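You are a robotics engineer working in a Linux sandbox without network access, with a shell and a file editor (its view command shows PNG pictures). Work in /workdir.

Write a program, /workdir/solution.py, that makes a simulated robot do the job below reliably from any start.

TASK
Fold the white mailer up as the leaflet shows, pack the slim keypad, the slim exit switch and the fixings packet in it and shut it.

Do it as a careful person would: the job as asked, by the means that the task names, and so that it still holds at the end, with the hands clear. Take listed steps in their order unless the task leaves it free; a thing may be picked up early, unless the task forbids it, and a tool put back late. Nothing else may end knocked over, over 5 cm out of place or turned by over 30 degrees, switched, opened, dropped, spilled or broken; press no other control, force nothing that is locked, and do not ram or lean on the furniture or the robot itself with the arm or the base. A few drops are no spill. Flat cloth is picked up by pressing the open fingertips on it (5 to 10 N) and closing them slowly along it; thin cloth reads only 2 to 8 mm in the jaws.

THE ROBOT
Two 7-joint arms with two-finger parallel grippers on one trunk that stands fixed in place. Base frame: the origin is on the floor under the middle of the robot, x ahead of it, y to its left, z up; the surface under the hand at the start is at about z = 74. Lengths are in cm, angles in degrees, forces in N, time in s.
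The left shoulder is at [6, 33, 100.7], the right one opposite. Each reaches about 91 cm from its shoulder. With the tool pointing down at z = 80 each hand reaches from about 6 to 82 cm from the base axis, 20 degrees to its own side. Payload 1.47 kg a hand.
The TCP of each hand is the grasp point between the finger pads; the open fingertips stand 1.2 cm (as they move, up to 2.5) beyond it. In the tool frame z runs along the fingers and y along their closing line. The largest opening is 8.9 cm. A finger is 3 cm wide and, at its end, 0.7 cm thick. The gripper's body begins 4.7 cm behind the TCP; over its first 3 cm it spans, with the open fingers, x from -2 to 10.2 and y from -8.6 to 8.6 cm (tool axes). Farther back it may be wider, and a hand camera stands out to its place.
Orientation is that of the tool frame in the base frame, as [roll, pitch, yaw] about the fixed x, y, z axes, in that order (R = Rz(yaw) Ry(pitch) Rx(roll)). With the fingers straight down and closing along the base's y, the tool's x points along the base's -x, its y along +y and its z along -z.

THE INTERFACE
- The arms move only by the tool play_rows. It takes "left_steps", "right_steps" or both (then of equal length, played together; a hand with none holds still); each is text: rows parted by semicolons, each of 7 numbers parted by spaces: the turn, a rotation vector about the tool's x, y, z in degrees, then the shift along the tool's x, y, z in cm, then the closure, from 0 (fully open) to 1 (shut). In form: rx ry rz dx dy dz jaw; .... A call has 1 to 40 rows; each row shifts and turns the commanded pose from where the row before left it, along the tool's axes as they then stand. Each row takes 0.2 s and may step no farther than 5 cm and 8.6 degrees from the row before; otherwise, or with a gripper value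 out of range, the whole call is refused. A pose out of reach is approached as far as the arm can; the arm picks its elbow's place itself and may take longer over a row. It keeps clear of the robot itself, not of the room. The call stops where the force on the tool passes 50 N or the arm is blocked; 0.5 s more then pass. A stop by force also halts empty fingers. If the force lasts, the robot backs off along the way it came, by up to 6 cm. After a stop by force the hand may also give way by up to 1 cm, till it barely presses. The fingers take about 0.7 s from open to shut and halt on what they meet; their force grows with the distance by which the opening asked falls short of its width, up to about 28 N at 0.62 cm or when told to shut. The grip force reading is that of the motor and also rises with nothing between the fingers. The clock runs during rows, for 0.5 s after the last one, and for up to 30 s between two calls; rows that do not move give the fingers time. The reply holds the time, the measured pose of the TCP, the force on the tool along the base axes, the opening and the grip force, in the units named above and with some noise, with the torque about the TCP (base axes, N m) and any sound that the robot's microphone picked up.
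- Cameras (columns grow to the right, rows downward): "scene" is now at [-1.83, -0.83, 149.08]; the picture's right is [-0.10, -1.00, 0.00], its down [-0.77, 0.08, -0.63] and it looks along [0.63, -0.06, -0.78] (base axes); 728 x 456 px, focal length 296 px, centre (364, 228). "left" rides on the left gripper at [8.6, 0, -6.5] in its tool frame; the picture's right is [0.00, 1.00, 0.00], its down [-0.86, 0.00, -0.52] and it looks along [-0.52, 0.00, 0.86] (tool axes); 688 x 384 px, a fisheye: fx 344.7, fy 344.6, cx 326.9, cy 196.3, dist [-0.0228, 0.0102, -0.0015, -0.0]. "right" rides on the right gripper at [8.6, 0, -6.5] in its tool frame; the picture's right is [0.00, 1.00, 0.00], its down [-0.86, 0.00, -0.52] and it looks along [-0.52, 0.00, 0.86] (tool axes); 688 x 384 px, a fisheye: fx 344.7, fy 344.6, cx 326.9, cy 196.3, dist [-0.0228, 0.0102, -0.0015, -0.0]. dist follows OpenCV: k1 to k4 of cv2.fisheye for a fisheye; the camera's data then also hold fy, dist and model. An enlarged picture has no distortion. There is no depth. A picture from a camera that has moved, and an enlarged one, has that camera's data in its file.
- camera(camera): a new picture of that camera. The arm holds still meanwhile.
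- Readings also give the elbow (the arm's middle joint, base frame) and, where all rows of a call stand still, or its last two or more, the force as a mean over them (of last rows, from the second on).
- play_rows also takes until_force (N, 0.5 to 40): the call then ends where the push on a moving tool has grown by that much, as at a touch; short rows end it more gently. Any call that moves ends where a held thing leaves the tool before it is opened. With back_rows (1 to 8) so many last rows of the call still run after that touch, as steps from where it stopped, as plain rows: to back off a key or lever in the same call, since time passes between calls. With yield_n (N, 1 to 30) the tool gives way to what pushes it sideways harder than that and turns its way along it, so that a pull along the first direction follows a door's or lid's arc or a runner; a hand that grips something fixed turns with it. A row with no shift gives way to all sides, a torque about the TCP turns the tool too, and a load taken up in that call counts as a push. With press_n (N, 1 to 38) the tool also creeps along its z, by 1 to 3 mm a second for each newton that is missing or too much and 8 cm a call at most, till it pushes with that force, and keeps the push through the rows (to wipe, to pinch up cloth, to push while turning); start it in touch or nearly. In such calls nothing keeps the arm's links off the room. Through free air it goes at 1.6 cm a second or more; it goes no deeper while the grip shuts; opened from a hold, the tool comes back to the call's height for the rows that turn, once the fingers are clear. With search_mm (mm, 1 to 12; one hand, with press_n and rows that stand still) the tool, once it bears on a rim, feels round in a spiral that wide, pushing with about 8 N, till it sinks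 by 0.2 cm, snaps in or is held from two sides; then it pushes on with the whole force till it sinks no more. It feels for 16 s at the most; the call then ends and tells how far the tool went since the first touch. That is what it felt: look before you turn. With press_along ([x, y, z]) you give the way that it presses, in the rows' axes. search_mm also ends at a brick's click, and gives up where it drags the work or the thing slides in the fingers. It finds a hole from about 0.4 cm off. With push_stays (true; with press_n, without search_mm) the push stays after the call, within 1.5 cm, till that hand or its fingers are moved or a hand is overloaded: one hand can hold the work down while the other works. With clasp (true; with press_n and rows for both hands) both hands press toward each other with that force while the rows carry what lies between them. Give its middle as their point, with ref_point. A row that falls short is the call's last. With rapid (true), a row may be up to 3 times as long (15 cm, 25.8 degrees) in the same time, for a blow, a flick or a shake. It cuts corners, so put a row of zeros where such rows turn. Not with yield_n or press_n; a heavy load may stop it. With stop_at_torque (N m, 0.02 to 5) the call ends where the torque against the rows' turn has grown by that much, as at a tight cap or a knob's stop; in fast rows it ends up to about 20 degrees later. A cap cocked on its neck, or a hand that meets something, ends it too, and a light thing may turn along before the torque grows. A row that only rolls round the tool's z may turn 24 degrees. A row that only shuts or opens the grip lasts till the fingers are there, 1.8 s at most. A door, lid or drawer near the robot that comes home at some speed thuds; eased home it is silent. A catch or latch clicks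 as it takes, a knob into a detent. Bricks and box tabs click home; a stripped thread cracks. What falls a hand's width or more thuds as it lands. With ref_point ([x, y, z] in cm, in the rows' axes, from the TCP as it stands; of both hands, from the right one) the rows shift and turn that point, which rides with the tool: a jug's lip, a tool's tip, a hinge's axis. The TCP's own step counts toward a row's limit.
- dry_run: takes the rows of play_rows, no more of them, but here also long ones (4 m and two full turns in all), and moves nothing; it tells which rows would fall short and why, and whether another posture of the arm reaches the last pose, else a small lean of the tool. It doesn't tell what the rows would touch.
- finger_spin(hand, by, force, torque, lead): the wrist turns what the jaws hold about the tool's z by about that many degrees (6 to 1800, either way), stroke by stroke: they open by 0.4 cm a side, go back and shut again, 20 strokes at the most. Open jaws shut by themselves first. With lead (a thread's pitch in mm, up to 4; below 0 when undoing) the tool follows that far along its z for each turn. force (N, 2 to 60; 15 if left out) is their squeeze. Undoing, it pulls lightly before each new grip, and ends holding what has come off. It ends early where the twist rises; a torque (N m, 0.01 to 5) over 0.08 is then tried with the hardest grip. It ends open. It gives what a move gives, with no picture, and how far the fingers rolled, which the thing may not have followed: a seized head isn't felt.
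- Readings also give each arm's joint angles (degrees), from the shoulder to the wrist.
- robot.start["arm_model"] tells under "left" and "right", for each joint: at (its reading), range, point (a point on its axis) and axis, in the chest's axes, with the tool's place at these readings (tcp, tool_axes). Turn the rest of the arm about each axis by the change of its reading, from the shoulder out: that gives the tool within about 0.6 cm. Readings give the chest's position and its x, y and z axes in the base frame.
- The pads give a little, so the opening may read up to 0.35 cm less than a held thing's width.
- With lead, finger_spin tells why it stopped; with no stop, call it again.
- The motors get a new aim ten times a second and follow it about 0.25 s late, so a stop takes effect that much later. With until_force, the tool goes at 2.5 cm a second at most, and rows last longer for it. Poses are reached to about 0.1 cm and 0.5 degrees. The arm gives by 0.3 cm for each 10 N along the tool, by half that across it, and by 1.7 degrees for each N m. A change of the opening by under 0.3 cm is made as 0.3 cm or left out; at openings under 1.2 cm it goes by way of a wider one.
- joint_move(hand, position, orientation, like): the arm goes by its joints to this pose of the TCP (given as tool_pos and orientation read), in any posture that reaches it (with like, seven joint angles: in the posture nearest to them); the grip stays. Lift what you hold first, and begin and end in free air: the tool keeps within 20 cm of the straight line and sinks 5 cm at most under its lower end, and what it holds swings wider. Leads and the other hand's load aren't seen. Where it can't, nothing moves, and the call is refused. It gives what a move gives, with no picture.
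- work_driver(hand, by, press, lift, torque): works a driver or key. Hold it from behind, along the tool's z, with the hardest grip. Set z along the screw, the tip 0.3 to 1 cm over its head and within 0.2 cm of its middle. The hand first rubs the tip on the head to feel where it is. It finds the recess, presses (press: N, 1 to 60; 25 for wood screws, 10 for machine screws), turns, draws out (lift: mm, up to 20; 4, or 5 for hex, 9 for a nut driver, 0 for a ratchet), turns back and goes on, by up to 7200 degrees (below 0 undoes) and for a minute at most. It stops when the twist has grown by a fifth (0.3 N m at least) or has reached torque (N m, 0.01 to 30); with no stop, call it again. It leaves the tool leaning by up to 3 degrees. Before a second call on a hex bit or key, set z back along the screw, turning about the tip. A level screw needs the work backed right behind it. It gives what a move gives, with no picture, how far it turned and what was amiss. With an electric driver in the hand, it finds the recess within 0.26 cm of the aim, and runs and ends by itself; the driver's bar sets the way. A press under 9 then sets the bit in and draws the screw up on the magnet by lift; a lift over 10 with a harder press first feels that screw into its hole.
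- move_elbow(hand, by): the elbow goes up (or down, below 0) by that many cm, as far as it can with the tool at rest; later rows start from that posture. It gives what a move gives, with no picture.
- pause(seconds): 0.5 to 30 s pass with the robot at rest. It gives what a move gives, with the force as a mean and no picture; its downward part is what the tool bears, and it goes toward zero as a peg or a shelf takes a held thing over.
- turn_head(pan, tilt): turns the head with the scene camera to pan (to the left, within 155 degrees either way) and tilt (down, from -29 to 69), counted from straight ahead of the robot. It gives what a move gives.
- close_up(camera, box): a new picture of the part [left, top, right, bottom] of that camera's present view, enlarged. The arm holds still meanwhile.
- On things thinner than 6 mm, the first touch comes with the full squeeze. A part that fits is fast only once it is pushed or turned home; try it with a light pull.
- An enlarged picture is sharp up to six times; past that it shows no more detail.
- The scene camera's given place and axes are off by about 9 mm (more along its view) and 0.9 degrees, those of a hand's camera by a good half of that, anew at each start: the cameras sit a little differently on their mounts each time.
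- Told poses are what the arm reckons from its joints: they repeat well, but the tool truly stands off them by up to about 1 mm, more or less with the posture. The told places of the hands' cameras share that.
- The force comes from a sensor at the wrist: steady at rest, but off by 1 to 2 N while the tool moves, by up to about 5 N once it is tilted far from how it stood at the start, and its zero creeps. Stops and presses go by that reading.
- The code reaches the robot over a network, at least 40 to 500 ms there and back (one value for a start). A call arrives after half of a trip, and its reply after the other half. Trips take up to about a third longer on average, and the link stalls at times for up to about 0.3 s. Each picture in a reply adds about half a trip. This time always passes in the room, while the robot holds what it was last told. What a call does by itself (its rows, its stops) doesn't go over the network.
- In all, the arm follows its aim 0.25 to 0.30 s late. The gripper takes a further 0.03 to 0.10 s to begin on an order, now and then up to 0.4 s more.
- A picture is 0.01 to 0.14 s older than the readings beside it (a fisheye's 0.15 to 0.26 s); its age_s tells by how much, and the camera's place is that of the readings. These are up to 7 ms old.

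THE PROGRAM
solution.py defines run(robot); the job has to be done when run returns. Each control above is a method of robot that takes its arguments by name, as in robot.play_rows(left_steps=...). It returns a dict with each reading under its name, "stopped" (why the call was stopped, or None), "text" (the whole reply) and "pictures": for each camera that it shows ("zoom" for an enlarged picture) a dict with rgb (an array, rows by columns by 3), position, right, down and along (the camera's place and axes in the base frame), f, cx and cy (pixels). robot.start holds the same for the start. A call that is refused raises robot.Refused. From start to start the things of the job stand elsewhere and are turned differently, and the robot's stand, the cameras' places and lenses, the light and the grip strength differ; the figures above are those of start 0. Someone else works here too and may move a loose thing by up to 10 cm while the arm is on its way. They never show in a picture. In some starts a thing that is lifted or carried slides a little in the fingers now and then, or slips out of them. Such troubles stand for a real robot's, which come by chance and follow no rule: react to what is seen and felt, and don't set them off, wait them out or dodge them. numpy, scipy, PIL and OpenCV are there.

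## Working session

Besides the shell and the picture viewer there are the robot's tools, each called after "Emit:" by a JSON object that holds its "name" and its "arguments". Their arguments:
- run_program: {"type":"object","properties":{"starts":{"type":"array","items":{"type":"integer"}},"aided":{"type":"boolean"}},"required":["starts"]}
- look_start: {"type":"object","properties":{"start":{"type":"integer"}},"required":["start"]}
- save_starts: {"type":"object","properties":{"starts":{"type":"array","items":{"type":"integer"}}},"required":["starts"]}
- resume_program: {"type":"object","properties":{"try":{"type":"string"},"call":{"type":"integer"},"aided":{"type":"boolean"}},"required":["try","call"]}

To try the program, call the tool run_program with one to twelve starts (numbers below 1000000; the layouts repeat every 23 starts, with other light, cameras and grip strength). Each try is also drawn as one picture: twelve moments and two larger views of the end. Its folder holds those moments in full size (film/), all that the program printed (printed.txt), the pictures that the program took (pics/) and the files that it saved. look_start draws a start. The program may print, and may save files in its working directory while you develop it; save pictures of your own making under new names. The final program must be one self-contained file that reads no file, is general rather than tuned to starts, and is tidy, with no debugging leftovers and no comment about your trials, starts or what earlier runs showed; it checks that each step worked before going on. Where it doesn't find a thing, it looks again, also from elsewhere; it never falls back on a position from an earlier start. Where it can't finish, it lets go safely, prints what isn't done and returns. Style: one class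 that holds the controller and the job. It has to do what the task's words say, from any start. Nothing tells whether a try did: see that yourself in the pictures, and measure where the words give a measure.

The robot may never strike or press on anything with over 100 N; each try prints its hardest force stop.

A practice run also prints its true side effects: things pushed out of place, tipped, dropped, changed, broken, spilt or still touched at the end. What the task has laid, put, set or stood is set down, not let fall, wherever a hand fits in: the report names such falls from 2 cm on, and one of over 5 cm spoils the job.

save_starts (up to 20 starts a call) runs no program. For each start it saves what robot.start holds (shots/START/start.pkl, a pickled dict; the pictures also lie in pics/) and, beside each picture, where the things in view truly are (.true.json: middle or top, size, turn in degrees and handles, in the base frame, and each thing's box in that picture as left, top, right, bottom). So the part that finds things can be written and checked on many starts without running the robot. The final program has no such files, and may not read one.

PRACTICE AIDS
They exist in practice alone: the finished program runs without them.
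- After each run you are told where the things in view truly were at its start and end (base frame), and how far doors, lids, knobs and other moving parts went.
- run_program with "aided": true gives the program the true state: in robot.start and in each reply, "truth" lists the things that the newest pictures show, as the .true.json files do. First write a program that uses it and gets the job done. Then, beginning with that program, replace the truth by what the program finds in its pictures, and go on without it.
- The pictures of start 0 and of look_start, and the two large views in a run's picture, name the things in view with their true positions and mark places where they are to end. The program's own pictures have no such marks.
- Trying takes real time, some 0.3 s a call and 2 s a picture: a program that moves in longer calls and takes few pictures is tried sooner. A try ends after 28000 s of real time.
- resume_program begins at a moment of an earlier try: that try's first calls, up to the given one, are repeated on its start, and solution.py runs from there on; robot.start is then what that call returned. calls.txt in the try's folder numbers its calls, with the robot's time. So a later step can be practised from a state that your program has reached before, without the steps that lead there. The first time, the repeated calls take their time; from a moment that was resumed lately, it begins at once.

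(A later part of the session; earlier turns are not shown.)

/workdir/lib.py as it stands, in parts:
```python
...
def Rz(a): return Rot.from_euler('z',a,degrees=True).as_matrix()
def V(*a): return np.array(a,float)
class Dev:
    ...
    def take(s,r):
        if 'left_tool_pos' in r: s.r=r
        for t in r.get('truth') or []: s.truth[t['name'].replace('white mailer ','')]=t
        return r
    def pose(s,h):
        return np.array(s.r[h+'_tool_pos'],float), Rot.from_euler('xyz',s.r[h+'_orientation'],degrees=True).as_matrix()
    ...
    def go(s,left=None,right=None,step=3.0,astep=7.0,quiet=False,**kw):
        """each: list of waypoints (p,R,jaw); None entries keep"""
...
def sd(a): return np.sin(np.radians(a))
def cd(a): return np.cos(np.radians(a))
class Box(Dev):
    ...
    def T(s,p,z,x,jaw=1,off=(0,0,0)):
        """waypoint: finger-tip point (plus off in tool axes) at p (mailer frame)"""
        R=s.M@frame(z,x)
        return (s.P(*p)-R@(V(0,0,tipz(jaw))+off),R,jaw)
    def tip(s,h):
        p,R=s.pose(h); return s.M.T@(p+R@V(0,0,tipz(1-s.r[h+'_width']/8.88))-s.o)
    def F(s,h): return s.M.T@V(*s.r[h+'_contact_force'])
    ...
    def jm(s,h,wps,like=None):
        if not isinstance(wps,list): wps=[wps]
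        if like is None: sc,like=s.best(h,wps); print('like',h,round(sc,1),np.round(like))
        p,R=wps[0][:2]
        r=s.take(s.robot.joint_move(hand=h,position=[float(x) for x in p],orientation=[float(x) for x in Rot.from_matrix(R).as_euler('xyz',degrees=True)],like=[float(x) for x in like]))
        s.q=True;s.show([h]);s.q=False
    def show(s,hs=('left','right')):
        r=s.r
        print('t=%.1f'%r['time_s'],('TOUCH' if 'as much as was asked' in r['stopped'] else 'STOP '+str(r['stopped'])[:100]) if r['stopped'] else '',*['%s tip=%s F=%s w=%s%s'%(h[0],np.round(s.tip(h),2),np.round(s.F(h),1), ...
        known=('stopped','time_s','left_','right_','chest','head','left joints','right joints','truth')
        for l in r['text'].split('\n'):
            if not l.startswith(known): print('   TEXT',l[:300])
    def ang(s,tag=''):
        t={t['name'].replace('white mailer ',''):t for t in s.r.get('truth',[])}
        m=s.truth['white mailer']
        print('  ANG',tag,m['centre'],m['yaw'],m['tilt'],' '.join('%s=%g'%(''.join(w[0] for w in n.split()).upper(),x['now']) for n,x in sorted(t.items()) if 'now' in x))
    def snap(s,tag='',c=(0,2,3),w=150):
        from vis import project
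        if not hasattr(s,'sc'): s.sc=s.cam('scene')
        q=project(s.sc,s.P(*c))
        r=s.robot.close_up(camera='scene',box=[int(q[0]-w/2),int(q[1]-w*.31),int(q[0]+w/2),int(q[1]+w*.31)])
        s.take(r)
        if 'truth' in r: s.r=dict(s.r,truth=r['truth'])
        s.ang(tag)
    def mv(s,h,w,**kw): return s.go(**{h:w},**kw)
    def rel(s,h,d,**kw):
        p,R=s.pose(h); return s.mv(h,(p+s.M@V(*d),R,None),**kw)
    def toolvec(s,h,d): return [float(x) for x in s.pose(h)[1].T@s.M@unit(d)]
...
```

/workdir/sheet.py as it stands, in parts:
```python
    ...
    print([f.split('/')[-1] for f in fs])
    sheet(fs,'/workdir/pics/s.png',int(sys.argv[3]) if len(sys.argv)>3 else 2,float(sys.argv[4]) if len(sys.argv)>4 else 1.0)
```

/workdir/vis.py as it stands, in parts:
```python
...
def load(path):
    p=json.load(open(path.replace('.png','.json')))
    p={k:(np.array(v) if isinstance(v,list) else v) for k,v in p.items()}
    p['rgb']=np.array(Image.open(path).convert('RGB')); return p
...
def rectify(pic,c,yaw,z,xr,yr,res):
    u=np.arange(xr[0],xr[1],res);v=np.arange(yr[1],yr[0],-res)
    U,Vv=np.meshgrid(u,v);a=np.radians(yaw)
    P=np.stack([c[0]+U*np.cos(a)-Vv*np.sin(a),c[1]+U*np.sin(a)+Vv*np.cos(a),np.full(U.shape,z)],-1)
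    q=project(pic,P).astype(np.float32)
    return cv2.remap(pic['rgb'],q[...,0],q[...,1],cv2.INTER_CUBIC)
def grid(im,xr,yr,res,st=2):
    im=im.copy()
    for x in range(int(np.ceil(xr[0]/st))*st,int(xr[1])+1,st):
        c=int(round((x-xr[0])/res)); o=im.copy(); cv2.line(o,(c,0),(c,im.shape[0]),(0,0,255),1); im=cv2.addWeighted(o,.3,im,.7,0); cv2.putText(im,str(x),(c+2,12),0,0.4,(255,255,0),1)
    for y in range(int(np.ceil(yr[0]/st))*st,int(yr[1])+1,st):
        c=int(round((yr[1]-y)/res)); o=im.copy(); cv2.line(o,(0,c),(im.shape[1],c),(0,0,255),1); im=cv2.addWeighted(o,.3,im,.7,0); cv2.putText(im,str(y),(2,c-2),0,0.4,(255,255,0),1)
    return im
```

Emit:
{"name": "run_program", "arguments": {"starts": [0], "aided": true}}

```text
start 0: the program ran to its end; ended at 36 s after 26 calls; force stops 0; side effects: mb box is still touched; mb box right front ear is still touched; picture: runs/008_start0/film.png
truly, at the start (base frame, cm): white mailer middle [54.0, -1.3, 74.1], turned -93.0 degrees; slim keypad middle [58.5, 37.0, 74.8], turned 156.0 degrees; white mailer inside top [54.4, -1.4, 74.3], turned -93.0 degrees; slim exit switch middle [47.3, -33.1, 74.8], turned -26.0 degrees; fixings packet middle [67.3, -23.6, 74.8], turned -59.0 degrees; white mailer right inner wall middle [52.8, -21.4, 74.1], turned to 0.0 degrees (shut 90.0, open 0.0); white mailer right wall top middle [53.0, -18.1, 74.1], turned to 0.0 degrees (shut 90.0, open 0.0); white mailer right outer wall middle [53.2, -14.7, 74.1], turned to 0.0 degrees (shut 90.0, open 0.0); white mailer right front ear middle [44.2, -13.5, 74.1], turned to -0.0 degrees (shut 90.0, open 0.0); white mailer right back ear middle [62.3, -14.6, 74.1], turned to 0.0 degrees (shut 90.0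, open 0.0); white mailer front wall middle [44.8, -0.8, 74.1], turned to 0.0 degrees (shut 90.0, open 0.0); white mailer right lid wing middle [71.6, -13.9, 74.1], turned to 0.0 degrees (shut 90.0, open 0.0); white mailer left front ear middle [45.7, 11.9, 74.1], turned to -0.0 degrees (shut 90.0, open 0.0); white mailer back wall middle [63.2, -1.9, 74.1], turned to -0.0 degrees (shut 90.0, open 0.0); white mailer left outer wall middle [54.8, 12.0, 74.1], turned to 0.0 degrees (shut 90.0, open 0.0); white mailer left wall top middle [55.0, 15.4, 74.1], turned to 0.0 degrees (shut 90.0, open 0.0)
truly, at the end (base frame, cm): white mailer middle [54.1, -1.3, 74.1], turned -94.0 degrees; slim keypad middle [58.5, 37.0, 74.8], turned 156.0 degrees; white mailer inside top [54.5, -1.3, 74.3], turned -94.0 degrees; slim exit switch middle [47.3, -33.1, 74.8], turned -26.0 degrees; fixings packet middle [67.3, -23.6, 74.8], turned -59.0 degrees; white mailer right front ear middle [44.2, -13.4, 74.6], turned to 8.4 degrees (shut 90.0, open 0.0); white mailer front wall middle [45.0, -0.7, 74.2], turned to 0.0 degrees (shut 90.0, open 0.0); white mailer right outer wall middle [53.2, -14.7, 74.2], turned to 0.0 degrees (shut 90.0, open 0.0); white mailer left outer wall middle [55.0, 12.1, 74.2], turned to 0.0 degrees (shut 90.0, open 0.0); white mailer right wall top middle [53.0, -18.0, 74.2], turned to -0.0 degrees (shut 90.0, open 0.0); white mailer left front ear middle [45.9, 12.0, 74.2], turned to 0.0 degrees (shut 90.0, open 0.0); white mailer back wall middle [63.3, -1.9, 74.2], turned to 0.0 degrees (shut 90.0, open 0.0); white mailer right inner wall middle [52.8, -21.4, 74.2], turned to -0.0 degrees (shut 90.0, open 0.0); white mailer left wall top middle [55.3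, 15.5, 74.2], turned to -0.0 degrees (shut 90.0, open 0.0); white mailer left back ear middle [64.0, 10.8, 74.2], turned to 0.0 degrees (shut 90.0, open 0.0); white mailer left inner wall middle [55.5, 18.8, 74.2], turned to -0.0 degrees (shut 90.0, open 0.0)
truly, parts that move: white mailer right inner wall turns from 90 (shut) to 0 (open) degrees: 0 at the start, 0 to 0 on the way, -0 at the end; white mailer right wall top turns from 90 (shut) to 0 (open) degrees: 0 at the start, 0 to 0 on the way, -0 at the end; white mailer right outer wall turns from 90 (shut) to 0 (open) degrees: 0 at the start, 0 to 0 on the way, 0 at the end; white mailer right front ear turns from 90 (shut) to 0 (open) degrees: -0 at the start, -0 to 8.4 on the way, 8.4 at the end; white mailer right back ear turns from 90 (shut) to 0 (open) degrees: 0 at the start, 0 to 0 on the way, 0 at the end; white mailer front wall turns from 90 (shut) to 0 (open) degrees: 0 at the start, 0 to 0.1 on the way, 0 at the end; white mailer right lid wing turns from 90 (shut) to 0 (open) degrees: 0 at the start, 0 to 0 on the way, 0 at the end; white mailer left front ear turns from 90 (shut) to 0 (open) degrees: -0 at the start, -0 to -0 on the way, 0 at the end
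like left 37.7 [ -43.   56.   81.  115.  -44.   48. -128.]
t=5.4  l tip=[-2.98 -2.01 12.05] F=[-0.3  0.4 -0.5] w=0.0[ -42   55   81  115  -43   48 -129]
like right 37.0 [ -78.   46.  104.  137.  -49.   66. -120.]
t=10.6  r tip=[ 20.04 -10.    12.01] F=[0.6 0.7 0.4] w=0.0[ -78   46  104  137  -50   67 -120]
t=12.4  l tip=[-2.91 -2.03  1.49] F=[ 0.2  0.4 -0.5] w=0.0 r tip=[11.74 -8.65  1.2 ] F=[ 0.3  0.4 -0.3] w=8.88
t=14.2 TOUCH l tip=[-3.01 -2.02  0.49] F=[-0.7  0.3  0.7] w=0.0
t=15.7  l tip=[-2.96 -1.92  0.38] F=[-4.8 -4.1 14.5] w=0.0
t=17.8 TOUCH r tip=[11.67 -8.74  0.3 ] F=[0.2 0.2 0. ] w=8.88
t=19.2  r tip=[11.71 -8.76  0.27] F=[-0.1  0.5  2.1] w=8.88
t=20.2  r tip=[11.68 -8.75  0.26] F=[1.3 0.5 2.8] w=8.88
t=21.2  r tip=[11.6  -8.76  0.29] F=[0.7 0.1 0.3] w=8.88
t=22.2  r tip=[11.41 -8.75  0.27] F=[ 0.6 -0.4  2. ] w=8.88
t=23.3  r tip=[11.41 -8.75  0.28] F=[2.8 0.3 0.6] w=8.88
t=24.3  r tip=[11.4  -8.75  0.25] F=[5.2 0.1 2.8] w=8.88
t=25.3  r tip=[11.4  -8.75  0.25] F=[ 6.5 -0.1  1.8] w=8.88
t=26.4  r tip=[11.38 -8.74  0.25] F=[8.  0.2 2. ] w=8.93
t=27.4  r tip=[11.38 -8.74  0.24] F=[ 8.  -0.   0.6] w=8.88
t=28.4  r tip=[11.28 -8.75  0.24] F=[ 9.7 -0.5  3.3] w=8.93
  ANG edge [54.1, -1.4, 74.1] -94.0 0 BW=0 FW=0 LBE=0 LFE=0 LIW=-0 LOW=0 LWT=-0 RFE=-0 RIW=-0 ROW=0 RWT=-0
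t=30.3  r tip=[11.19 -8.77  0.33] F=[ 7.9 -0.2  0. ] w=8.93
  ANG  [54.1, -1.3, 74.1] -94.0 0 BW=0 FW=0.1 LBE=0 LFE=0 LIW=-0 LOW=0 LWT=-0 RFE=0.8 RIW=-0 ROW=0 RWT=-0
t=31.3  r tip=[11.17 -8.74  0.44] F=[8.4 0.1 0.1] w=8.88
  ANG  [54.1, -1.3, 74.1] -94.0 0 BW=0 FW=0.1 LBE=0 LFE=0 LIW=-0 LOW=0 LWT=-0 RFE=1.9 RIW=-0 ROW=0 RWT=-0
t=32.4  r tip=[11.16 -8.76  0.59] F=[6.  0.6 0. ] w=8.88
  ANG  [54.1, -1.3, 74.1] -94.0 0 BW=0 FW=0 LBE=0 LFE=0 LIW=-0 LOW=0 LWT=-0 RFE=3.5 RIW=-0 ROW=0 RWT=-0
t=33.4  r tip=[11.13 -8.78  0.81] F=[ 5.1  0.1 -0.2] w=8.88
  ANG  [54.1, -1.3, 74.1] -94.0 0 BW=0 FW=0 LBE=0 LFE=0 LIW=-0 LOW=0 LWT=-0 RFE=5.6 RIW=-0 ROW=0 RWT=-0
t=34.4  r tip=[11.11 -8.75  0.94] F=[5.2 0.3 0.1] w=8.88
  ANG  [54.1, -1.3, 74.1] -94.0 0 BW=0 FW=0 LBE=0 LFE=0 LIW=-0 LOW=0 LWT=-0 RFE=6.8 RIW=-0 ROW=0 RWT=-0
t=35.4  r tip=[11.12 -8.77  1.08] F=[5.2 0.7 0.1] w=8.88
  ANG  [54.1, -1.3, 74.1] -94.0 0 BW=0 FW=0 LBE=0 LFE=0 LIW=-0 LOW=0 LWT=-0 RFE=8.3 RIW=-0 ROW=0 RWT=-0
  ANG lifted [54.1, -1.3, 74.1] -94.0 0 BW=0 FW=0 LBE=0 LFE=0 LIW=-0 LOW=0 LWT=-0 RFE=8.4 RIW=-0 ROW=0 RWT=-0
```

```bash
cd /workdir && cat > solution.py <<'EOF'
import sys; sys.path.insert(0,'/workdir')
from lib import *
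np.set_printoptions(suppress=True)
def run(robot):
    d=Box(robot) if 'left_tool_pos' in robot.start else None
    d.M=Rz(-93.6)
    z=(-sd(3),0,-cd(3))
    def pad(u,h): return d.T((u,-8.75,h),z,(0,-1,0),0,(0,-4.44,0))
    def a(tag): print(tag,[ (t['now']) for t in d.r['truth'] if 'right front ear' in t['name']],np.round(d.F('right'),1),np.round(d.tip('right'),2))
    d.mv('right',[pad(10+5.5*cd(x),5.6*sd(x)) for x in (15,20,25,30)],step=0.3,quiet=True);a('arc')
    d.mv('right',pad(14.0,1.5),step=0.3,quiet=True);a('in')
    d.mv('right',pad(16.0,1.5),step=0.5,quiet=True);a('rel')
    dn=(0,0,-1)
    d.mv('right',pad(16.0,8),quiet=True);a('up')
    d.mv('right',[d.T((17,-8.75,8),dn,(0,-1,0))]*3+[d.T((17,-8.75,1),dn,(0,-1,0))],quiet=True);a('closed')
    for u,h in [(13,1),(11.5,1),(10.7,3),(9.5,3),(8.3,3),(7,2),(6,0.7)]:
        w=[d.T((u,-8.75,h),dn,(0,-1,0))]
        if u<10: w=[d.T((10.7,-8.75,3),dn,(0,-1,0))]+w
        d.mv('right',w,step=0.7,quiet=True);a('push')
        d.mv('right',[(None,)]*3,quiet=True);a('held')
        d.mv('right',[d.T((11.5,-8.75,3),dn,(0,-1,0))]*(u<11)+[d.T((17,-8.75,1),dn,(0,-1,0))],step=1,quiet=True);a('   rel')
        d.take(robot.pause(seconds=5));a('   5s')
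    d.take(robot.pause(seconds=30));a('   30s')
    d.snap()
EOF
```

```text
(no output)
```

Emit:
{"name": "resume_program", "arguments": {"try": "008_start0", "call": 25, "aided": true}}

```text
start 0: the program ran to its end; ended at 167 s after 36 calls; force stops 0; side effects: mb box is still touched; picture: runs/009_start0/film.png
truly, at the start (base frame, cm): white mailer middle [54.0, -1.3, 74.1], turned -93.0 degrees; slim keypad middle [58.5, 37.0, 74.8], turned 156.0 degrees; white mailer inside top [54.4, -1.4, 74.3], turned -93.0 degrees; slim exit switch middle [47.3, -33.1, 74.8], turned -26.0 degrees; fixings packet middle [67.3, -23.6, 74.8], turned -59.0 degrees; white mailer right inner wall middle [52.8, -21.4, 74.1], turned to 0.0 degrees (shut 90.0, open 0.0); white mailer right wall top middle [53.0, -18.1, 74.1], turned to 0.0 degrees (shut 90.0, open 0.0); white mailer right outer wall middle [53.2, -14.7, 74.1], turned to 0.0 degrees (shut 90.0, open 0.0); white mailer right front ear middle [44.2, -13.5, 74.1], turned to -0.0 degrees (shut 90.0, open 0.0); white mailer right back ear middle [62.3, -14.6, 74.1], turned to 0.0 degrees (shut 90.0, open 0.0); white mailer front wall middle [44.8, -0.8, 74.1], turned to 0.0 degrees (shut 90.0, open 0.0); white mailer right lid wing middle [71.6, -13.9, 74.1], turned to 0.0 degrees (shut 90.0, open 0.0); white mailer left front ear middle [45.7, 11.9, 74.1], turned to -0.0 degrees (shut 90.0, open 0.0); white mailer back wall middle [63.2, -1.9, 74.1], turned to -0.0 degrees (shut 90.0, open 0.0); white mailer left outer wall middle [54.8, 12.0, 74.1], turned to 0.0 degrees (shut 90.0, open 0.0); white mailer left wall top middle [55.0, 15.4, 74.1], turned to 0.0 degrees (shut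 90.0, open 0.0)
truly, at the end (base frame, cm): white mailer middle [55.5, 1.3, 74.1], turned -99.0 degrees; slim keypad middle [58.5, 37.0, 74.8], turned 156.0 degrees; white mailer inside top [55.9, 1.2, 74.3], turned -99.0 degrees; slim exit switch middle [47.3, -33.1, 74.8], turned -26.0 degrees; fixings packet middle [67.3, -23.6, 74.8], turned -59.0 degrees; white mailer front wall middle [46.4, 2.8, 74.2], turned to 0.2 degrees (shut 90.0, open 0.0); white mailer right front ear middle [44.5, -9.8, 74.6], turned to 9.3 degrees (shut 90.0, open 0.0); white mailer right inner wall middle [52.2, -18.6, 74.2], turned to -0.0 degrees (shut 90.0, open 0.0); white mailer right wall top middle [52.8, -15.3, 74.2], turned to -0.0 degrees (shut 90.0, open 0.0); white mailer right outer wall middle [53.3, -11.9, 74.2], turned to 0.1 degrees (shut 90.0, open 0.0); white mailer back wall middle [64.6, -0.2, 74.1], turned to -0.0 degrees (shut 90.0, open 0.0); white mailer left outer wall middle [57.7, 14.5, 74.2], turned to 0.0 degrees (shut 90.0, open 0.0); white mailer left front ear middle [48.6, 15.3, 74.2], turned to -0.0 degrees (shut 90.0, open 0.0); white mailer left wall top middle [58.2, 17.9, 74.2], turned to -0.0 degrees (shut 90.0, open 0.0); white mailer left back ear middle [66.5, 12.4, 74.2], turned to 0.1 degrees (shut 90.0, open 0.0); white mailer right back ear middle [62.4, -12.7, 74.2], turned to 0.0 degrees (shut 90.0, open 0.0)
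truly, parts that move: white mailer right inner wall turns from 90 (shut) to 0 (open) degrees: 0 at the start, 0 to 0 on the way, -0 at the end; white mailer right wall top turns from 90 (shut) to 0 (open) degrees: 0 at the start, 0 to 0 on the way, -0 at the end; white mailer right outer wall turns from 90 (shut) to 0 (open) degrees: 0 at the start, 0 to 0.1 on the way, 0.1 at the end; white mailer right front ear turns from 90 (shut) to 0 (open) degrees: -0 at the start, -0 to 29.7 on the way, 9.3 at the end; white mailer right back ear turns from 90 (shut) to 0 (open) degrees: 0 at the start, 0 to 0 on the way, 0 at the end; white mailer front wall turns from 90 (shut) to 0 (open) degrees: 0 at the start, 0 to 0.3 on the way, 0.2 at the end; white mailer right lid wing turns from 90 (shut) to 0 (open) degrees: 0 at the start, 0 to 0 on the way, 0 at the end; white mailer left front ear turns from 90 (shut) to 0 (open) degrees: -0 at the start, -0 to -0 on the way, -0 at the end
arc [29.7] [ 7.5 -2.   2.8] [10.42 -8.84  3.12]
in [10.3] [ 0.3  0.2 -0.4] [ 9.17 -8.62  1.81]
rel [10.3] [ 0.6  0.3 -0.1] [11.57 -8.81  1.73]
up [10.3] [ 0.4  0.4 -0.4] [11.66 -8.68  8.22]
closed [10.3] [ 0.3  0.1 -0.4] [16.97 -8.86  0.97]
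push [8.8] [13.6 -4.2  2.3] [13.69 -8.77  0.84]
held [8.6] [13.3 -3.5  2.1] [13.68 -8.77  0.82]
   rel [10.3] [ 0.1 -0.2 -0.2] [16.26 -8.59  1.13]
   5s [10.3] [ 0.3  0.2 -0.2] [16.31 -8.62  1.1 ]
push [7.7] [12.8 -3.5  1.9] [12.28 -8.85  0.79]
held [7.7] [12.9 -3.2  2. ] [12.27 -8.85  0.79]
   rel [9.3] [ 0.4 -0.1 -0.1] [16.21 -8.64  1.17]
   5s [9.3] [ 0.2 -0.1 -0.2] [16.21 -8.62  1.17]
push [9.3] [ 0.3  0.1 -0.3] [10.68 -8.66  3.01]
held [9.3] [ 0.6  0.1 -0.3] [10.67 -8.69  3.01]
   rel [9.3] [0.3 0.  0. ] [17.02 -8.87  1.  ]
   5s [9.3] [ 0.3  0.1 -0.1] [17.04 -8.85  0.99]
push [9.3] [ 0.5  0.1 -0.1] [ 9.57 -8.71  3.  ]
held [9.3] [0.4 0.2 0. ] [ 9.58 -8.73  2.99]
   rel [9.3] [-0.   0.1 -0.1] [16.96 -8.83  1.  ]
   5s [9.3] [-0.   0.1  0. ] [16.97 -8.82  1.03]
push [9.3] [ 0.3  0.  -0.2] [ 8.31 -8.65  3.01]
held [9.3] [0.3 0.  0.1] [ 8.31 -8.69  3.01]
   rel [9.3] [0.4 0.  0.1] [16.98 -8.83  1.  ]
   5s [9.3] [0.2 0.1 0.2] [16.97 -8.79  1.03]
push [9.3] [-0.1  0.3  0. ] [ 6.98 -8.72  2.06]
held [9.3] [-0.1  0.4  0.1] [ 6.99 -8.74  2.07]
   rel [9.3] [-0.1  0.4  0.1] [16.97 -8.77  0.99]
   5s [9.3] [0.2 0.3 0. ] [16.97 -8.74  0.99]
push [9.3] [0.3 0.  0.2] [ 5.98 -8.78  0.71]
held [9.3] [-0.   0.2  0. ] [ 6.01 -8.77  0.73]
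   rel [9.3] [-0.   0.5  0.2] [16.94 -8.77  0.92]
   5s [9.3] [0.1 0.4 0. ] [16.92 -8.76  0.94]
   30s [9.3] [0.1 0.3 0. ] [16.92 -8.76  0.94]
  ANG  [55.5, 1.3, 74.1] -99.0 0 BW=-0 FW=0.2 LBE=0.1 LFE=-0 LOW=0 LWT=-0 RBE=0 RFE=9.3 RIW=-0 ROW=0.1 RWT=-0
```

```bash
cd /workdir && cat > solution.py <<'EOF'
import sys; sys.path.insert(0,'/workdir')
from lib import *
np.set_printoptions(suppress=True)
def run(robot):
    d=Box(robot)
    d.M=Rz(-93.6)
    z=(-sd(3),0,-cd(3))
    def pad(u,h): return d.T((u,-8.75,h),z,(0,-1,0),0,(0,-4.44,0))
    def a(tag): print(tag,[ (t['now']) for t in d.r['truth'] if 'right front ear' in t['name'] or 'front wall' in t['name']],np.round(d.F('right'),1),np.round(d.tip('right'),2))
    d.mv('right',[pad(10+5.55*cd(x),5.6*sd(x)) for x in (15,20,25,30,35,40,45,50,55)],step=0.3,quiet=True);a('arc')
    d.mv('right',pad(12.3,4.3),step=0.3,quiet=True);a('in')
    d.mv('right',pad(11.5,3.5),step=0.3,quiet=True);a('in')
    d.mv('right',pad(17.0,3.5),step=0.5,quiet=True);a('rel')
    dn=(0,0,-1)
    d.mv('right',pad(17.0,8),quiet=True);a('up')
    d.mv('right',[d.T((17,-8.75,8),dn,(0,-1,0))]*3+[d.T((17,-8.75,1),dn,(0,-1,0))],quiet=True);a('closed')
    for u,h in [(10.7,3),(9.5,3),(8.3,3),(7,2),(6,0.7)]:
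        w=[d.T((12,-8.75,1.5),dn,(0,-1,0)),d.T((10.7,-8.75,3),dn,(0,-1,0)),d.T((u,-8.75,h),dn,(0,-1,0))]
        d.mv('right',w,step=0.7,quiet=True);a('push')
        d.mv('right',[d.T((11.5,-8.75,3),dn,(0,-1,0))]*(u<11)+[d.T((17,-8.75,1),dn,(0,-1,0))],step=1,quiet=True);a('   rel')
        d.take(robot.pause(seconds=5));a('   5s')
    d.take(robot.pause(seconds=30));a('   30s')
    d.snap()
EOF
```

```text
(no output)
```

Emit:
{"name": "resume_program", "arguments": {"try": "008_start0", "call": 25, "aided": true}}

```text
start 0: the program ran to its end; ended at 144 s after 24 calls; force stops 1, the hardest at 53 N; side effects: mb box is still touched; picture: runs/010_start0/film.png
truly, at the start (base frame, cm): white mailer middle [54.0, -1.3, 74.1], turned -93.0 degrees; slim keypad middle [58.5, 37.0, 74.8], turned 156.0 degrees; white mailer inside top [54.4, -1.4, 74.3], turned -93.0 degrees; slim exit switch middle [47.3, -33.1, 74.8], turned -26.0 degrees; fixings packet middle [67.3, -23.6, 74.8], turned -59.0 degrees; white mailer right inner wall middle [52.8, -21.4, 74.1], turned to 0.0 degrees (shut 90.0, open 0.0); white mailer right wall top middle [53.0, -18.1, 74.1], turned to 0.0 degrees (shut 90.0, open 0.0); white mailer right outer wall middle [53.2, -14.7, 74.1], turned to 0.0 degrees (shut 90.0, open 0.0); white mailer right front ear middle [44.2, -13.5, 74.1], turned to -0.0 degrees (shut 90.0, open 0.0); white mailer right back ear middle [62.3, -14.6, 74.1], turned to 0.0 degrees (shut 90.0, open 0.0); white mailer front wall middle [44.8, -0.8, 74.1], turned to 0.0 degrees (shut 90.0, open 0.0); white mailer right lid wing middle [71.6, -13.9, 74.1], turned to 0.0 degrees (shut 90.0, open 0.0); white mailer left front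 ear middle [45.7, 11.9, 74.1], turned to -0.0 degrees (shut 90.0, open 0.0); white mailer back wall middle [63.2, -1.9, 74.1], turned to -0.0 degrees (shut 90.0, open 0.0); white mailer left outer wall middle [54.8, 12.0, 74.1], turned to 0.0 degrees (shut 90.0, open 0.0); white mailer left wall top middle [55.0, 15.4, 74.1], turned to 0.0 degrees (shut 90.0, open 0.0)
truly, at the end (base frame, cm): white mailer middle [54.3, -1.3, 74.1], turned -94.0 degrees; slim keypad middle [58.5, 37.0, 74.8], turned 156.0 degrees; white mailer inside top [54.7, -1.3, 74.3], turned -94.0 degrees; slim exit switch middle [47.3, -33.1, 74.8], turned -26.0 degrees; fixings packet middle [67.3, -23.6, 74.8], turned -59.0 degrees; white mailer right front ear middle [44.5, -10.5, 76.9], turned to 90.4 degrees (shut 90.0, open 0.0); white mailer front wall middle [45.1, -0.6, 74.1], turned to 0.0 degrees (shut 90.0, open 0.0); white mailer right wall top middle [53.0, -18.0, 74.2], turned to -0.0 degrees (shut 90.0, open 0.0); white mailer right inner wall middle [52.8, -21.3, 74.2], turned to -0.0 degrees (shut 90.0, open 0.0); white mailer right outer wall middle [53.3, -14.6, 74.2], turned to 0.0 degrees (shut 90.0, open 0.0); white mailer left outer wall middle [55.3, 12.1, 74.1], turned to 0.0 degrees (shut 90.0, open 0.0); white mailer left front ear middle [46.2, 12.1, 74.2], turned to 0.0 degrees (shut 90.0, open 0.0); white mailer back wall middle [63.5, -1.9, 74.1], turned to -0.0 degrees (shut 90.0, open 0.0); white mailer left wall top middle [55.5, 15.5, 74.1], turned to -0.0 degrees (shut 90.0, open 0.0); white mailer left back ear middle [64.3, 10.8, 74.2], turned to 0.0 degrees (shut 90.0, open 0.0); white mailer left inner wall middle [55.8, 18.8, 74.1], turned to 0.0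 degrees (shut 90.0, open 0.0)
truly, parts that move: white mailer right inner wall turns from 90 (shut) to 0 (open) degrees: 0 at the start, 0 to 0 on the way, -0 at the end; white mailer right wall top turns from 90 (shut) to 0 (open) degrees: 0 at the start, 0 to 0 on the way, -0 at the end; white mailer right outer wall turns from 90 (shut) to 0 (open) degrees: 0 at the start, 0 to 0 on the way, 0 at the end; white mailer right front ear turns from 90 (shut) to 0 (open) degrees: -0 at the start, -0 to 172 on the way, 90.4 at the end; white mailer right back ear turns from 90 (shut) to 0 (open) degrees: 0 at the start, 0 to 0 on the way, 0 at the end; white mailer front wall turns from 90 (shut) to 0 (open) degrees: 0 at the start, 0 to 0.1 on the way, 0 at the end; white mailer right lid wing turns from 90 (shut) to 0 (open) degrees: 0 at the start, 0 to 0 on the way, 0 at the end; white mailer left front ear turns from 90 (shut) to 0 (open) degrees: -0 at the start, -0 to -0 on the way, 0 at the end
arc [56.8, 0.0] [ 4.3 -2.1  3.7] [ 8.61 -8.84  5.11]
in [61.8, -0.0] [13.6 -6.2 21.8] [ 8.16 -8.78  5.2 ]
in [72.1, 0.0] [ 4.4 -0.9 -2.3] [ 7.66 -8.71  4.27]
rel [41.2, 0.1] [ 0.4  0.1 -0.2] [12.54 -8.77  4.9 ]
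up [41.2, 0.1] [ 0.4  0.2 -0.1] [12.62 -8.71  8.24]
closed [41.2, 0.1] [ 0.3  0.5 -0.4] [16.99 -8.77  0.93]
push [100.0, 0.0] [ 1.3  0.1 -0.4] [10.75 -8.65  3.02]
   rel [49.6, 0.0] [0.3 0.3 0.2] [17.04 -8.82  1.04]
   5s [49.6, 0.0] [0.1 0.6 0.2] [16.99 -8.8   1.06]
push [117.3, 0.0] [1.2 0.4 0.2] [ 9.58 -8.7   2.92]
   rel [58.8, 0.0] [0.2 0.1 0.4] [17.06 -8.7   1.02]
   5s [58.8, 0.0] [ 0.3 -0.2  0.3] [16.96 -8.67  1.02]
push [130.1, 0.0] [ 1.1 -0.   0.3] [ 8.38 -8.78  3.01]
   rel [65.9, 0.0] [ 0.5  0.3 -0.1] [17.02 -8.75  1.01]
   5s [65.9, 0.0] [ 0.4  0.1 -0.2] [16.99 -8.75  1.02]
push [153.6, 0.0] [1.  0.1 0.5] [ 7.02 -8.78  2.02]
   rel [78.8, 0.0] [ 0.1  0.1 -0.4] [16.97 -8.8   1.  ]
   5s [78.8, 0.0] [ 0.1  0.2 -0.3] [16.93 -8.77  1.02]
push [172.0, -0.0] [ 5.1 -0.7  5.8] [ 6.15 -8.74  0.86]
   rel [90.4, 0.0] [0.3 0.  0. ] [16.86 -8.82  0.78]
   5s [90.4, 0.0] [0.1 0.1 0. ] [16.84 -8.8   0.79]
   30s [90.4, 0.0] [-0.   0.1  0.2] [16.84 -8.8   0.79]
  ANG  [54.3, -1.3, 74.1] -94.0 0 BW=-0 FW=0 LFE=0 LIW=0 LOW=0 LWT=-0 RBE=0 RFE=90.4 RIW=-0 ROW=0 RWT=-0
```

```bash
cd /workdir && tail -4 runs/010_start0/calls.txt; cat > solution.py <<'EOF'
import sys; sys.path.insert(0,'/workdir')
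from lib import *
np.set_printoptions(suppress=True)
def run(robot):
    d=Box(robot)
    d.M=Rz(-94)
    def a(tag): print(tag,[ (t['now']) for t in d.r['truth'] if 'right front ear' in t['name'] or 'front wall' in t['name']],np.round(d.F('right'),1),np.round(d.tip('right'),2))
    dn=(0,0,-1)
    T=lambda u,h:d.T((u,-8.75,h),dn,(0,-1,0))
    d.mv('right',[T(17,8),T(7.5,8),T(7.5,4)],quiet=True);a('inside')
    for u,h in [(9.5,4),(10.5,4),(11.5,3.5),(12.5,3),(13.5,2),(14,0.5)]:
        d.mv('right',[T(9,4),T(u,h)],step=0.7,quiet=True);a('push')
        d.mv('right',[T(9,4),T(7.5,4)],step=1,quiet=True);a('   rel')
    # drag test
    d.go(left=d.T((-14,0,12),dn,(0,-1,0)),right=T(7.5,9),quiet=True)
    d.mv('right',[d.T((0,2,9),dn,(0,-1,0),0),d.T((0,2,1.5),dn,(0,-1,0),0)],quiet=True)
    d.rel('right',(0,0,-2),step=0.2,until_force=2)
    down=d.toolvec('right',(0,0,-1))
    d.mv('right',[(None,)]*3,press_n=6,press_along=down);d.ang()
    d.rel('right',(5,0,0),step=0.7,press_n=6,press_along=down);d.ang()
    d.rel('right',(0,-8,0),step=1.5,press_n=6,press_along=down);d.ang()
    p,R=d.pose('right')
    d.mv('right',(p,Rz(-40)@R),astep=4,press_n=6,press_along=down);d.ang()
    d.snap()
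EOF
```

```text
46 111.9 s pause
47 142.7 s pause
48 143.0 s camera
49 143.5 s close_up
```

Emit:
{"name": "resume_program", "arguments": {"try": "010_start0", "call": 47, "aided": true}}

```text
start 0: the program ran to its end; ended at 187 s after 22 calls; force stops 1, the hardest at 53 N; side effects: mb box is still touched; picture: runs/011_start0/film.png
truly, at the start (base frame, cm): white mailer middle [54.0, -1.3, 74.1], turned -93.0 degrees; slim keypad middle [58.5, 37.0, 74.8], turned 156.0 degrees; white mailer inside top [54.4, -1.4, 74.3], turned -93.0 degrees; slim exit switch middle [47.3, -33.1, 74.8], turned -26.0 degrees; fixings packet middle [67.3, -23.6, 74.8], turned -59.0 degrees; white mailer right inner wall middle [52.8, -21.4, 74.1], turned to 0.0 degrees (shut 90.0, open 0.0); white mailer right wall top middle [53.0, -18.1, 74.1], turned to 0.0 degrees (shut 90.0, open 0.0); white mailer right outer wall middle [53.2, -14.7, 74.1], turned to 0.0 degrees (shut 90.0, open 0.0); white mailer right front ear middle [44.2, -13.5, 74.1], turned to -0.0 degrees (shut 90.0, open 0.0); white mailer right back ear middle [62.3, -14.6, 74.1], turned to 0.0 degrees (shut 90.0, open 0.0); white mailer front wall middle [44.8, -0.8, 74.1], turned to 0.0 degrees (shut 90.0, open 0.0); white mailer right lid wing middle [71.6, -13.9, 74.1], turned to 0.0 degrees (shut 90.0, open 0.0); white mailer left front ear middle [45.7, 11.9, 74.1], turned to -0.0 degrees (shut 90.0, open 0.0); white mailer back wall middle [63.2, -1.9, 74.1], turned to -0.0 degrees (shut 90.0, open 0.0); white mailer left outer wall middle [54.8, 12.0, 74.1], turned to 0.0 degrees (shut 90.0, open 0.0); white mailer left wall top middle [55.0, 15.4, 74.1], turned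 to 0.0 degrees (shut 90.0, open 0.0)
truly, at the end (base frame, cm): white mailer middle [48.2, -4.0, 74.1], turned -94.0 degrees; slim keypad middle [58.5, 37.0, 74.8], turned 156.0 degrees; white mailer inside top [48.6, -4.1, 74.3], turned -94.0 degrees; slim exit switch middle [47.3, -33.1, 74.8], turned -26.0 degrees; fixings packet middle [67.2, -23.7, 74.8], turned -59.0 degrees; white mailer back wall middle [57.4, -4.7, 74.1], turned to -0.0 degrees (shut 90.0, open 0.0); white mailer front wall middle [39.0, -3.4, 74.2], turned to 0.1 degrees (shut 90.0, open 0.0); white mailer right outer wall middle [47.2, -17.4, 74.2], turned to 0.0 degrees (shut 90.0, open 0.0); white mailer right front ear middle [38.3, -15.6, 75.7], turned to 33.9 degrees (shut 90.0, open 0.0); white mailer right back ear middle [56.3, -17.4, 74.2], turned to 0.0 degrees (shut 90.0, open 0.0); white mailer right wall top middle [47.0, -20.8, 74.2], turned to -0.0 degrees (shut 90.0, open 0.0); white mailer left back ear middle [58.1, 8.0, 74.2], turned to 0.0 degrees (shut 90.0, open 0.0); white mailer left outer wall middle [49.1, 9.3, 74.2], turned to 0.0 degrees (shut 90.0, open 0.0); white mailer left wall top middle [49.3, 12.7, 74.2], turned to 0.0 degrees (shut 90.0, open 0.0); white mailer left inner wall middle [49.6, 16.0, 74.2], turned to 0.0 degrees (shut 90.0, open 0.0); white mailer left front ear middle [40.0, 9.3, 74.2], turned to 0.1 degrees (shut 90.0, open 0.0)
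truly, parts that move: white mailer right inner wall turns from 90 (shut) to 0 (open) degrees: 0 at the start, 0 to 0 on the way, -0 at the end; white mailer right wall top turns from 90 (shut) to 0 (open) degrees: 0 at the start, 0 to 0 on the way, -0 at the end; white mailer right outer wall turns from 90 (shut) to 0 (open) degrees: 0 at the start, 0 to 0 on the way, 0 at the end; white mailer right front ear turns from 90 (shut) to 0 (open) degrees: -0 at the start, -0 to 172 on the way, 33.9 at the end; white mailer right back ear turns from 90 (shut) to 0 (open) degrees: 0 at the start, 0 to 0 on the way, 0 at the end; white mailer front wall turns from 90 (shut) to 0 (open) degrees: 0 at the start, 0 to 0.1 on the way, 0.1 at the end; white mailer right lid wing turns from 90 (shut) to 0 (open) degrees: 0 at the start, 0 to 0 on the way, 0 at the end; white mailer left front ear turns from 90 (shut) to 0 (open) degrees: -0 at the start, -0 to 0.1 on the way, 0.1 at the end
inside [90.4, 0.0] [0.2 0.  0. ] [ 7.55 -8.82  3.98]
push [77.5, 0.0] [0.2 0.3 0.1] [ 9.49 -8.71  4.06]
   rel [77.4, 0.0] [ 0.5  0.3 -0.2] [ 7.48 -8.73  4.  ]
push [66.9, 0.0] [-0.   0.1 -0.2] [10.42 -8.77  4.04]
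   rel [70.4, 0.0] [-0.   0.4  0.1] [ 7.58 -8.76  3.91]
push [54.0, 0.0] [0.2 0.4 0.2] [11.44 -8.73  3.55]
   rel [70.4, 0.0] [ 0.3  0.3 -0.1] [ 7.47 -8.8   3.93]
push [41.5, 0.0] [0.2 0.6 0. ] [12.49 -8.67  3.09]
   rel [69.3, 0.0] [0.1 0.1 0. ] [ 7.58 -8.77  3.95]
push [22.7, 0.0] [-0.3  0.5  0.3] [13.4  -8.81  1.97]
   rel [54.2, 0.0] [ 0.1  0.3 -0.3] [ 7.57 -8.64  4.05]
push [2.1, 0.0] [-0.1  0.2  0.3] [14.05 -8.81  0.48]
   rel [32.9, 0.0] [0.2 0.3 0.3] [ 7.45 -8.71  4.  ]
t=178.5 TOUCH r tip=[-0.04  2.05  0.38] F=[0.4 0.1 0.5] w=8.88
   TEXT stops so far: 1, the hardest at 53 N
t=179.9  r tip=[-0.07  2.08  0.33] F=[ 2.1 -1.6  6.7] w=8.88
   TEXT stops so far: 1, the hardest at 53 N
  ANG  [54.3, -1.2, 74.1] -94.0 0 BW=-0 FW=0 LFE=0 LIW=0 LOW=0 LWT=-0 L=0 RBE=0 RFE=33 ROW=0 RWT=-0
t=182.4  r tip=[4.59 2.07 0.32] F=[-1.9 -0.5  5.4] w=8.96
   TEXT stops so far: 1, the hardest at 53 N
  ANG  [54.1, -4.5, 74.1] -93.0 0 BW=0 FW=0 LFE=0 LIW=0 LOW=0 LWT=-0 L=0 RBE=0 RFE=33.4 ROW=0 RWT=-0
t=184.4  r tip=[ 4.85 -5.69  0.3 ] F=[0.  2.7 5.8] w=8.99
   TEXT stops so far: 1, the hardest at 53 N
  ANG  [48.3, -4.1, 74.1] -94.0 0 BW=0 FW=0.1 LFE=0.1 LIW=0 LOW=0 LWT=0 L=-0 RBE=0 RFE=33.9 ROW=0 RWT=-0
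t=185.9 STOP stopped in row 4 (right hand): the held thing left the tool; the commanded pose is now the measured  r tip=[ 4.89 -5.83  0.37] F=[-0.5  0.3  1.8] w=8.88
   TEXT stops so far: 1, the hardest at 53 N
  ANG  [48.2, -4.0, 74.1] -94.0 0 BW=-0 FW=0.1 LFE=0.1 LIW=0 LOW=0 LWT=0 L=0 RBE=0 RFE=33.9 ROW=0 RWT=-0
  ANG  [48.2, -4.0, 74.1] -94.0 0 BW=-0 FW=0.1 LBE=0 LFE=0.1 LIW=0 LOW=0 LWT=0 RBE=0 RFE=33.9 ROW=0 RWT=-0
```

```bash
cd /workdir && sed -i "s/known=('stopped',/known=('stops so','stopped',/" lib.py && python3 - <<'EOF'
from vis import *
ims=[]
xr=(-80,80);yr=(20,125);res=0.42
for s in range(23):
    p=load(f'shots/{s}/pics/000_scene.png')
    im=rectify(p,(0,0),-90,74.0,xr,yr,res)
    im=grid(im,xr,yr,res,20); cv2.putText(im,str(s),(180,40),0,0.8,(255,0,0),2)
    ims.append(im)
ims+= [ims[0]*0]*2
Image.fromarray(np.vstack([np.hstack(ims[i*5:i*5+5]) for i in range(5)])).save('pics/s.png')
EOF
```

```text
(no output)
```

View /workdir/pics/s.png

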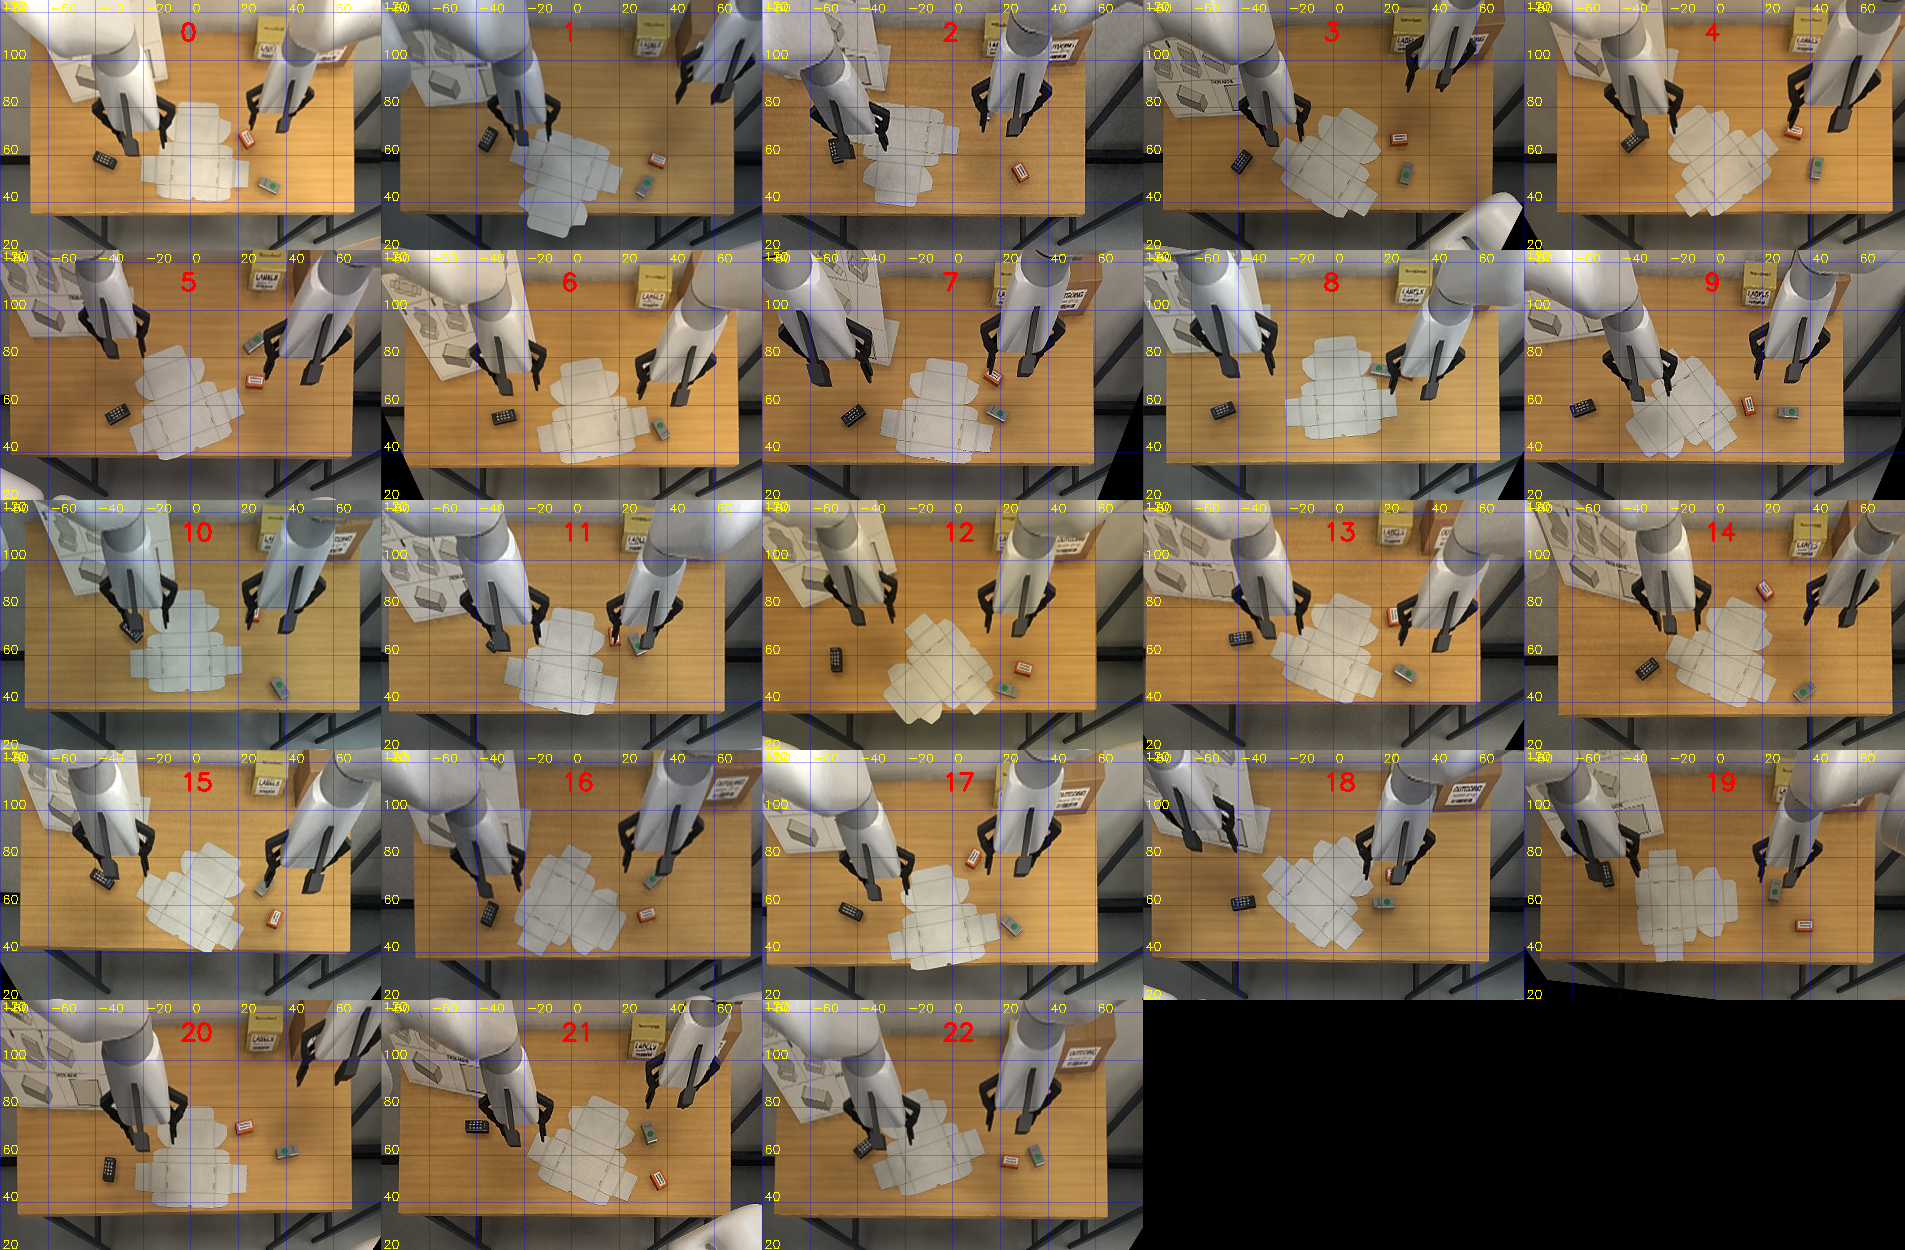

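```bash
cd /workdir && cat > solution.py <<'EOF'
import sys; sys.path.insert(0,'/workdir')
from lib import *
np.set_printoptions(suppress=True)
def run(robot):
    d=Box(robot); d.M=Rz(-93.4)
    d.go(left=(V(42,35,98),D,1),right=(V(42,-25,98),D,1),quiet=True)
    dn=(0,0,-1)
    d.jm('right',[d.T((5,0,12),dn,(0,-1,0)),d.T((0,0,0),dn,(0,-1,0))])
    def c(): return V(*d.truth['white mailer']['centre'],d.truth['white mailer']['yaw'])
    for z,jaw,f,st in [(dn,0,6,0.3),(dn,0,15,0.3),(dn,0,15,1.2),((0,sd(25),-cd(25)),0,12,0.6),((-sd(25),0,-cd(25)),1,12,0.6),(dn,1,12,0.6)]:
        d.mv('right',[d.T((0,0,2),z,(0,-1,0),jaw)]*3,quiet=True)
        d.rel('right',(0,0,-3),step=0.3,until_force=3,quiet=True)
        down=d.toolvec('right',(0,0,-1))
        d.mv('right',[(None,)]*3,press_n=f,press_along=down,quiet=True)
        for dv in ((0,3,0),(0,-3,0)):
            c0=c();t0=d.tip('right')
            d.rel('right',dv,step=st,press_n=f,press_along=down,quiet=True)
            print(np.round(z,2),jaw,f,st,'F',np.round(d.F('right'),1),'tip',np.round(d.tip('right')-t0,2),'card',np.round(c()-c0,1),d.r['stopped'])
        if z==dn and jaw==0:
            c0=c();p,R=d.pose('right')
            d.mv('right',(p,Rz(-20)@R),astep=2,press_n=f,press_along=down,quiet=True);print('   rot',np.round(c()-c0,1),d.r['stopped'],d.r['right_moment'])
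            c0=c()
            d.mv('right',(p,R),astep=5,press_n=f,press_along=down,quiet=True);print('   rot',np.round(c()-c0,1),d.r['stopped'])
        d.rel('right',(0,0,2),quiet=True)
    d.mv('right',d.T((10,-14.5,2),dn,(0,-1,0),1),quiet=True)
    d.rel('right',(0,0,-3),step=0.3,until_force=3,quiet=True)
    d.mv('right',[(None,)]*3,press_n=12,press_along=down,quiet=True)
    for k in range(3): d.rel('right',(1.5,0,0),step=0.3,press_n=12,press_along=down)
EOF
```

```text
(no output)
```

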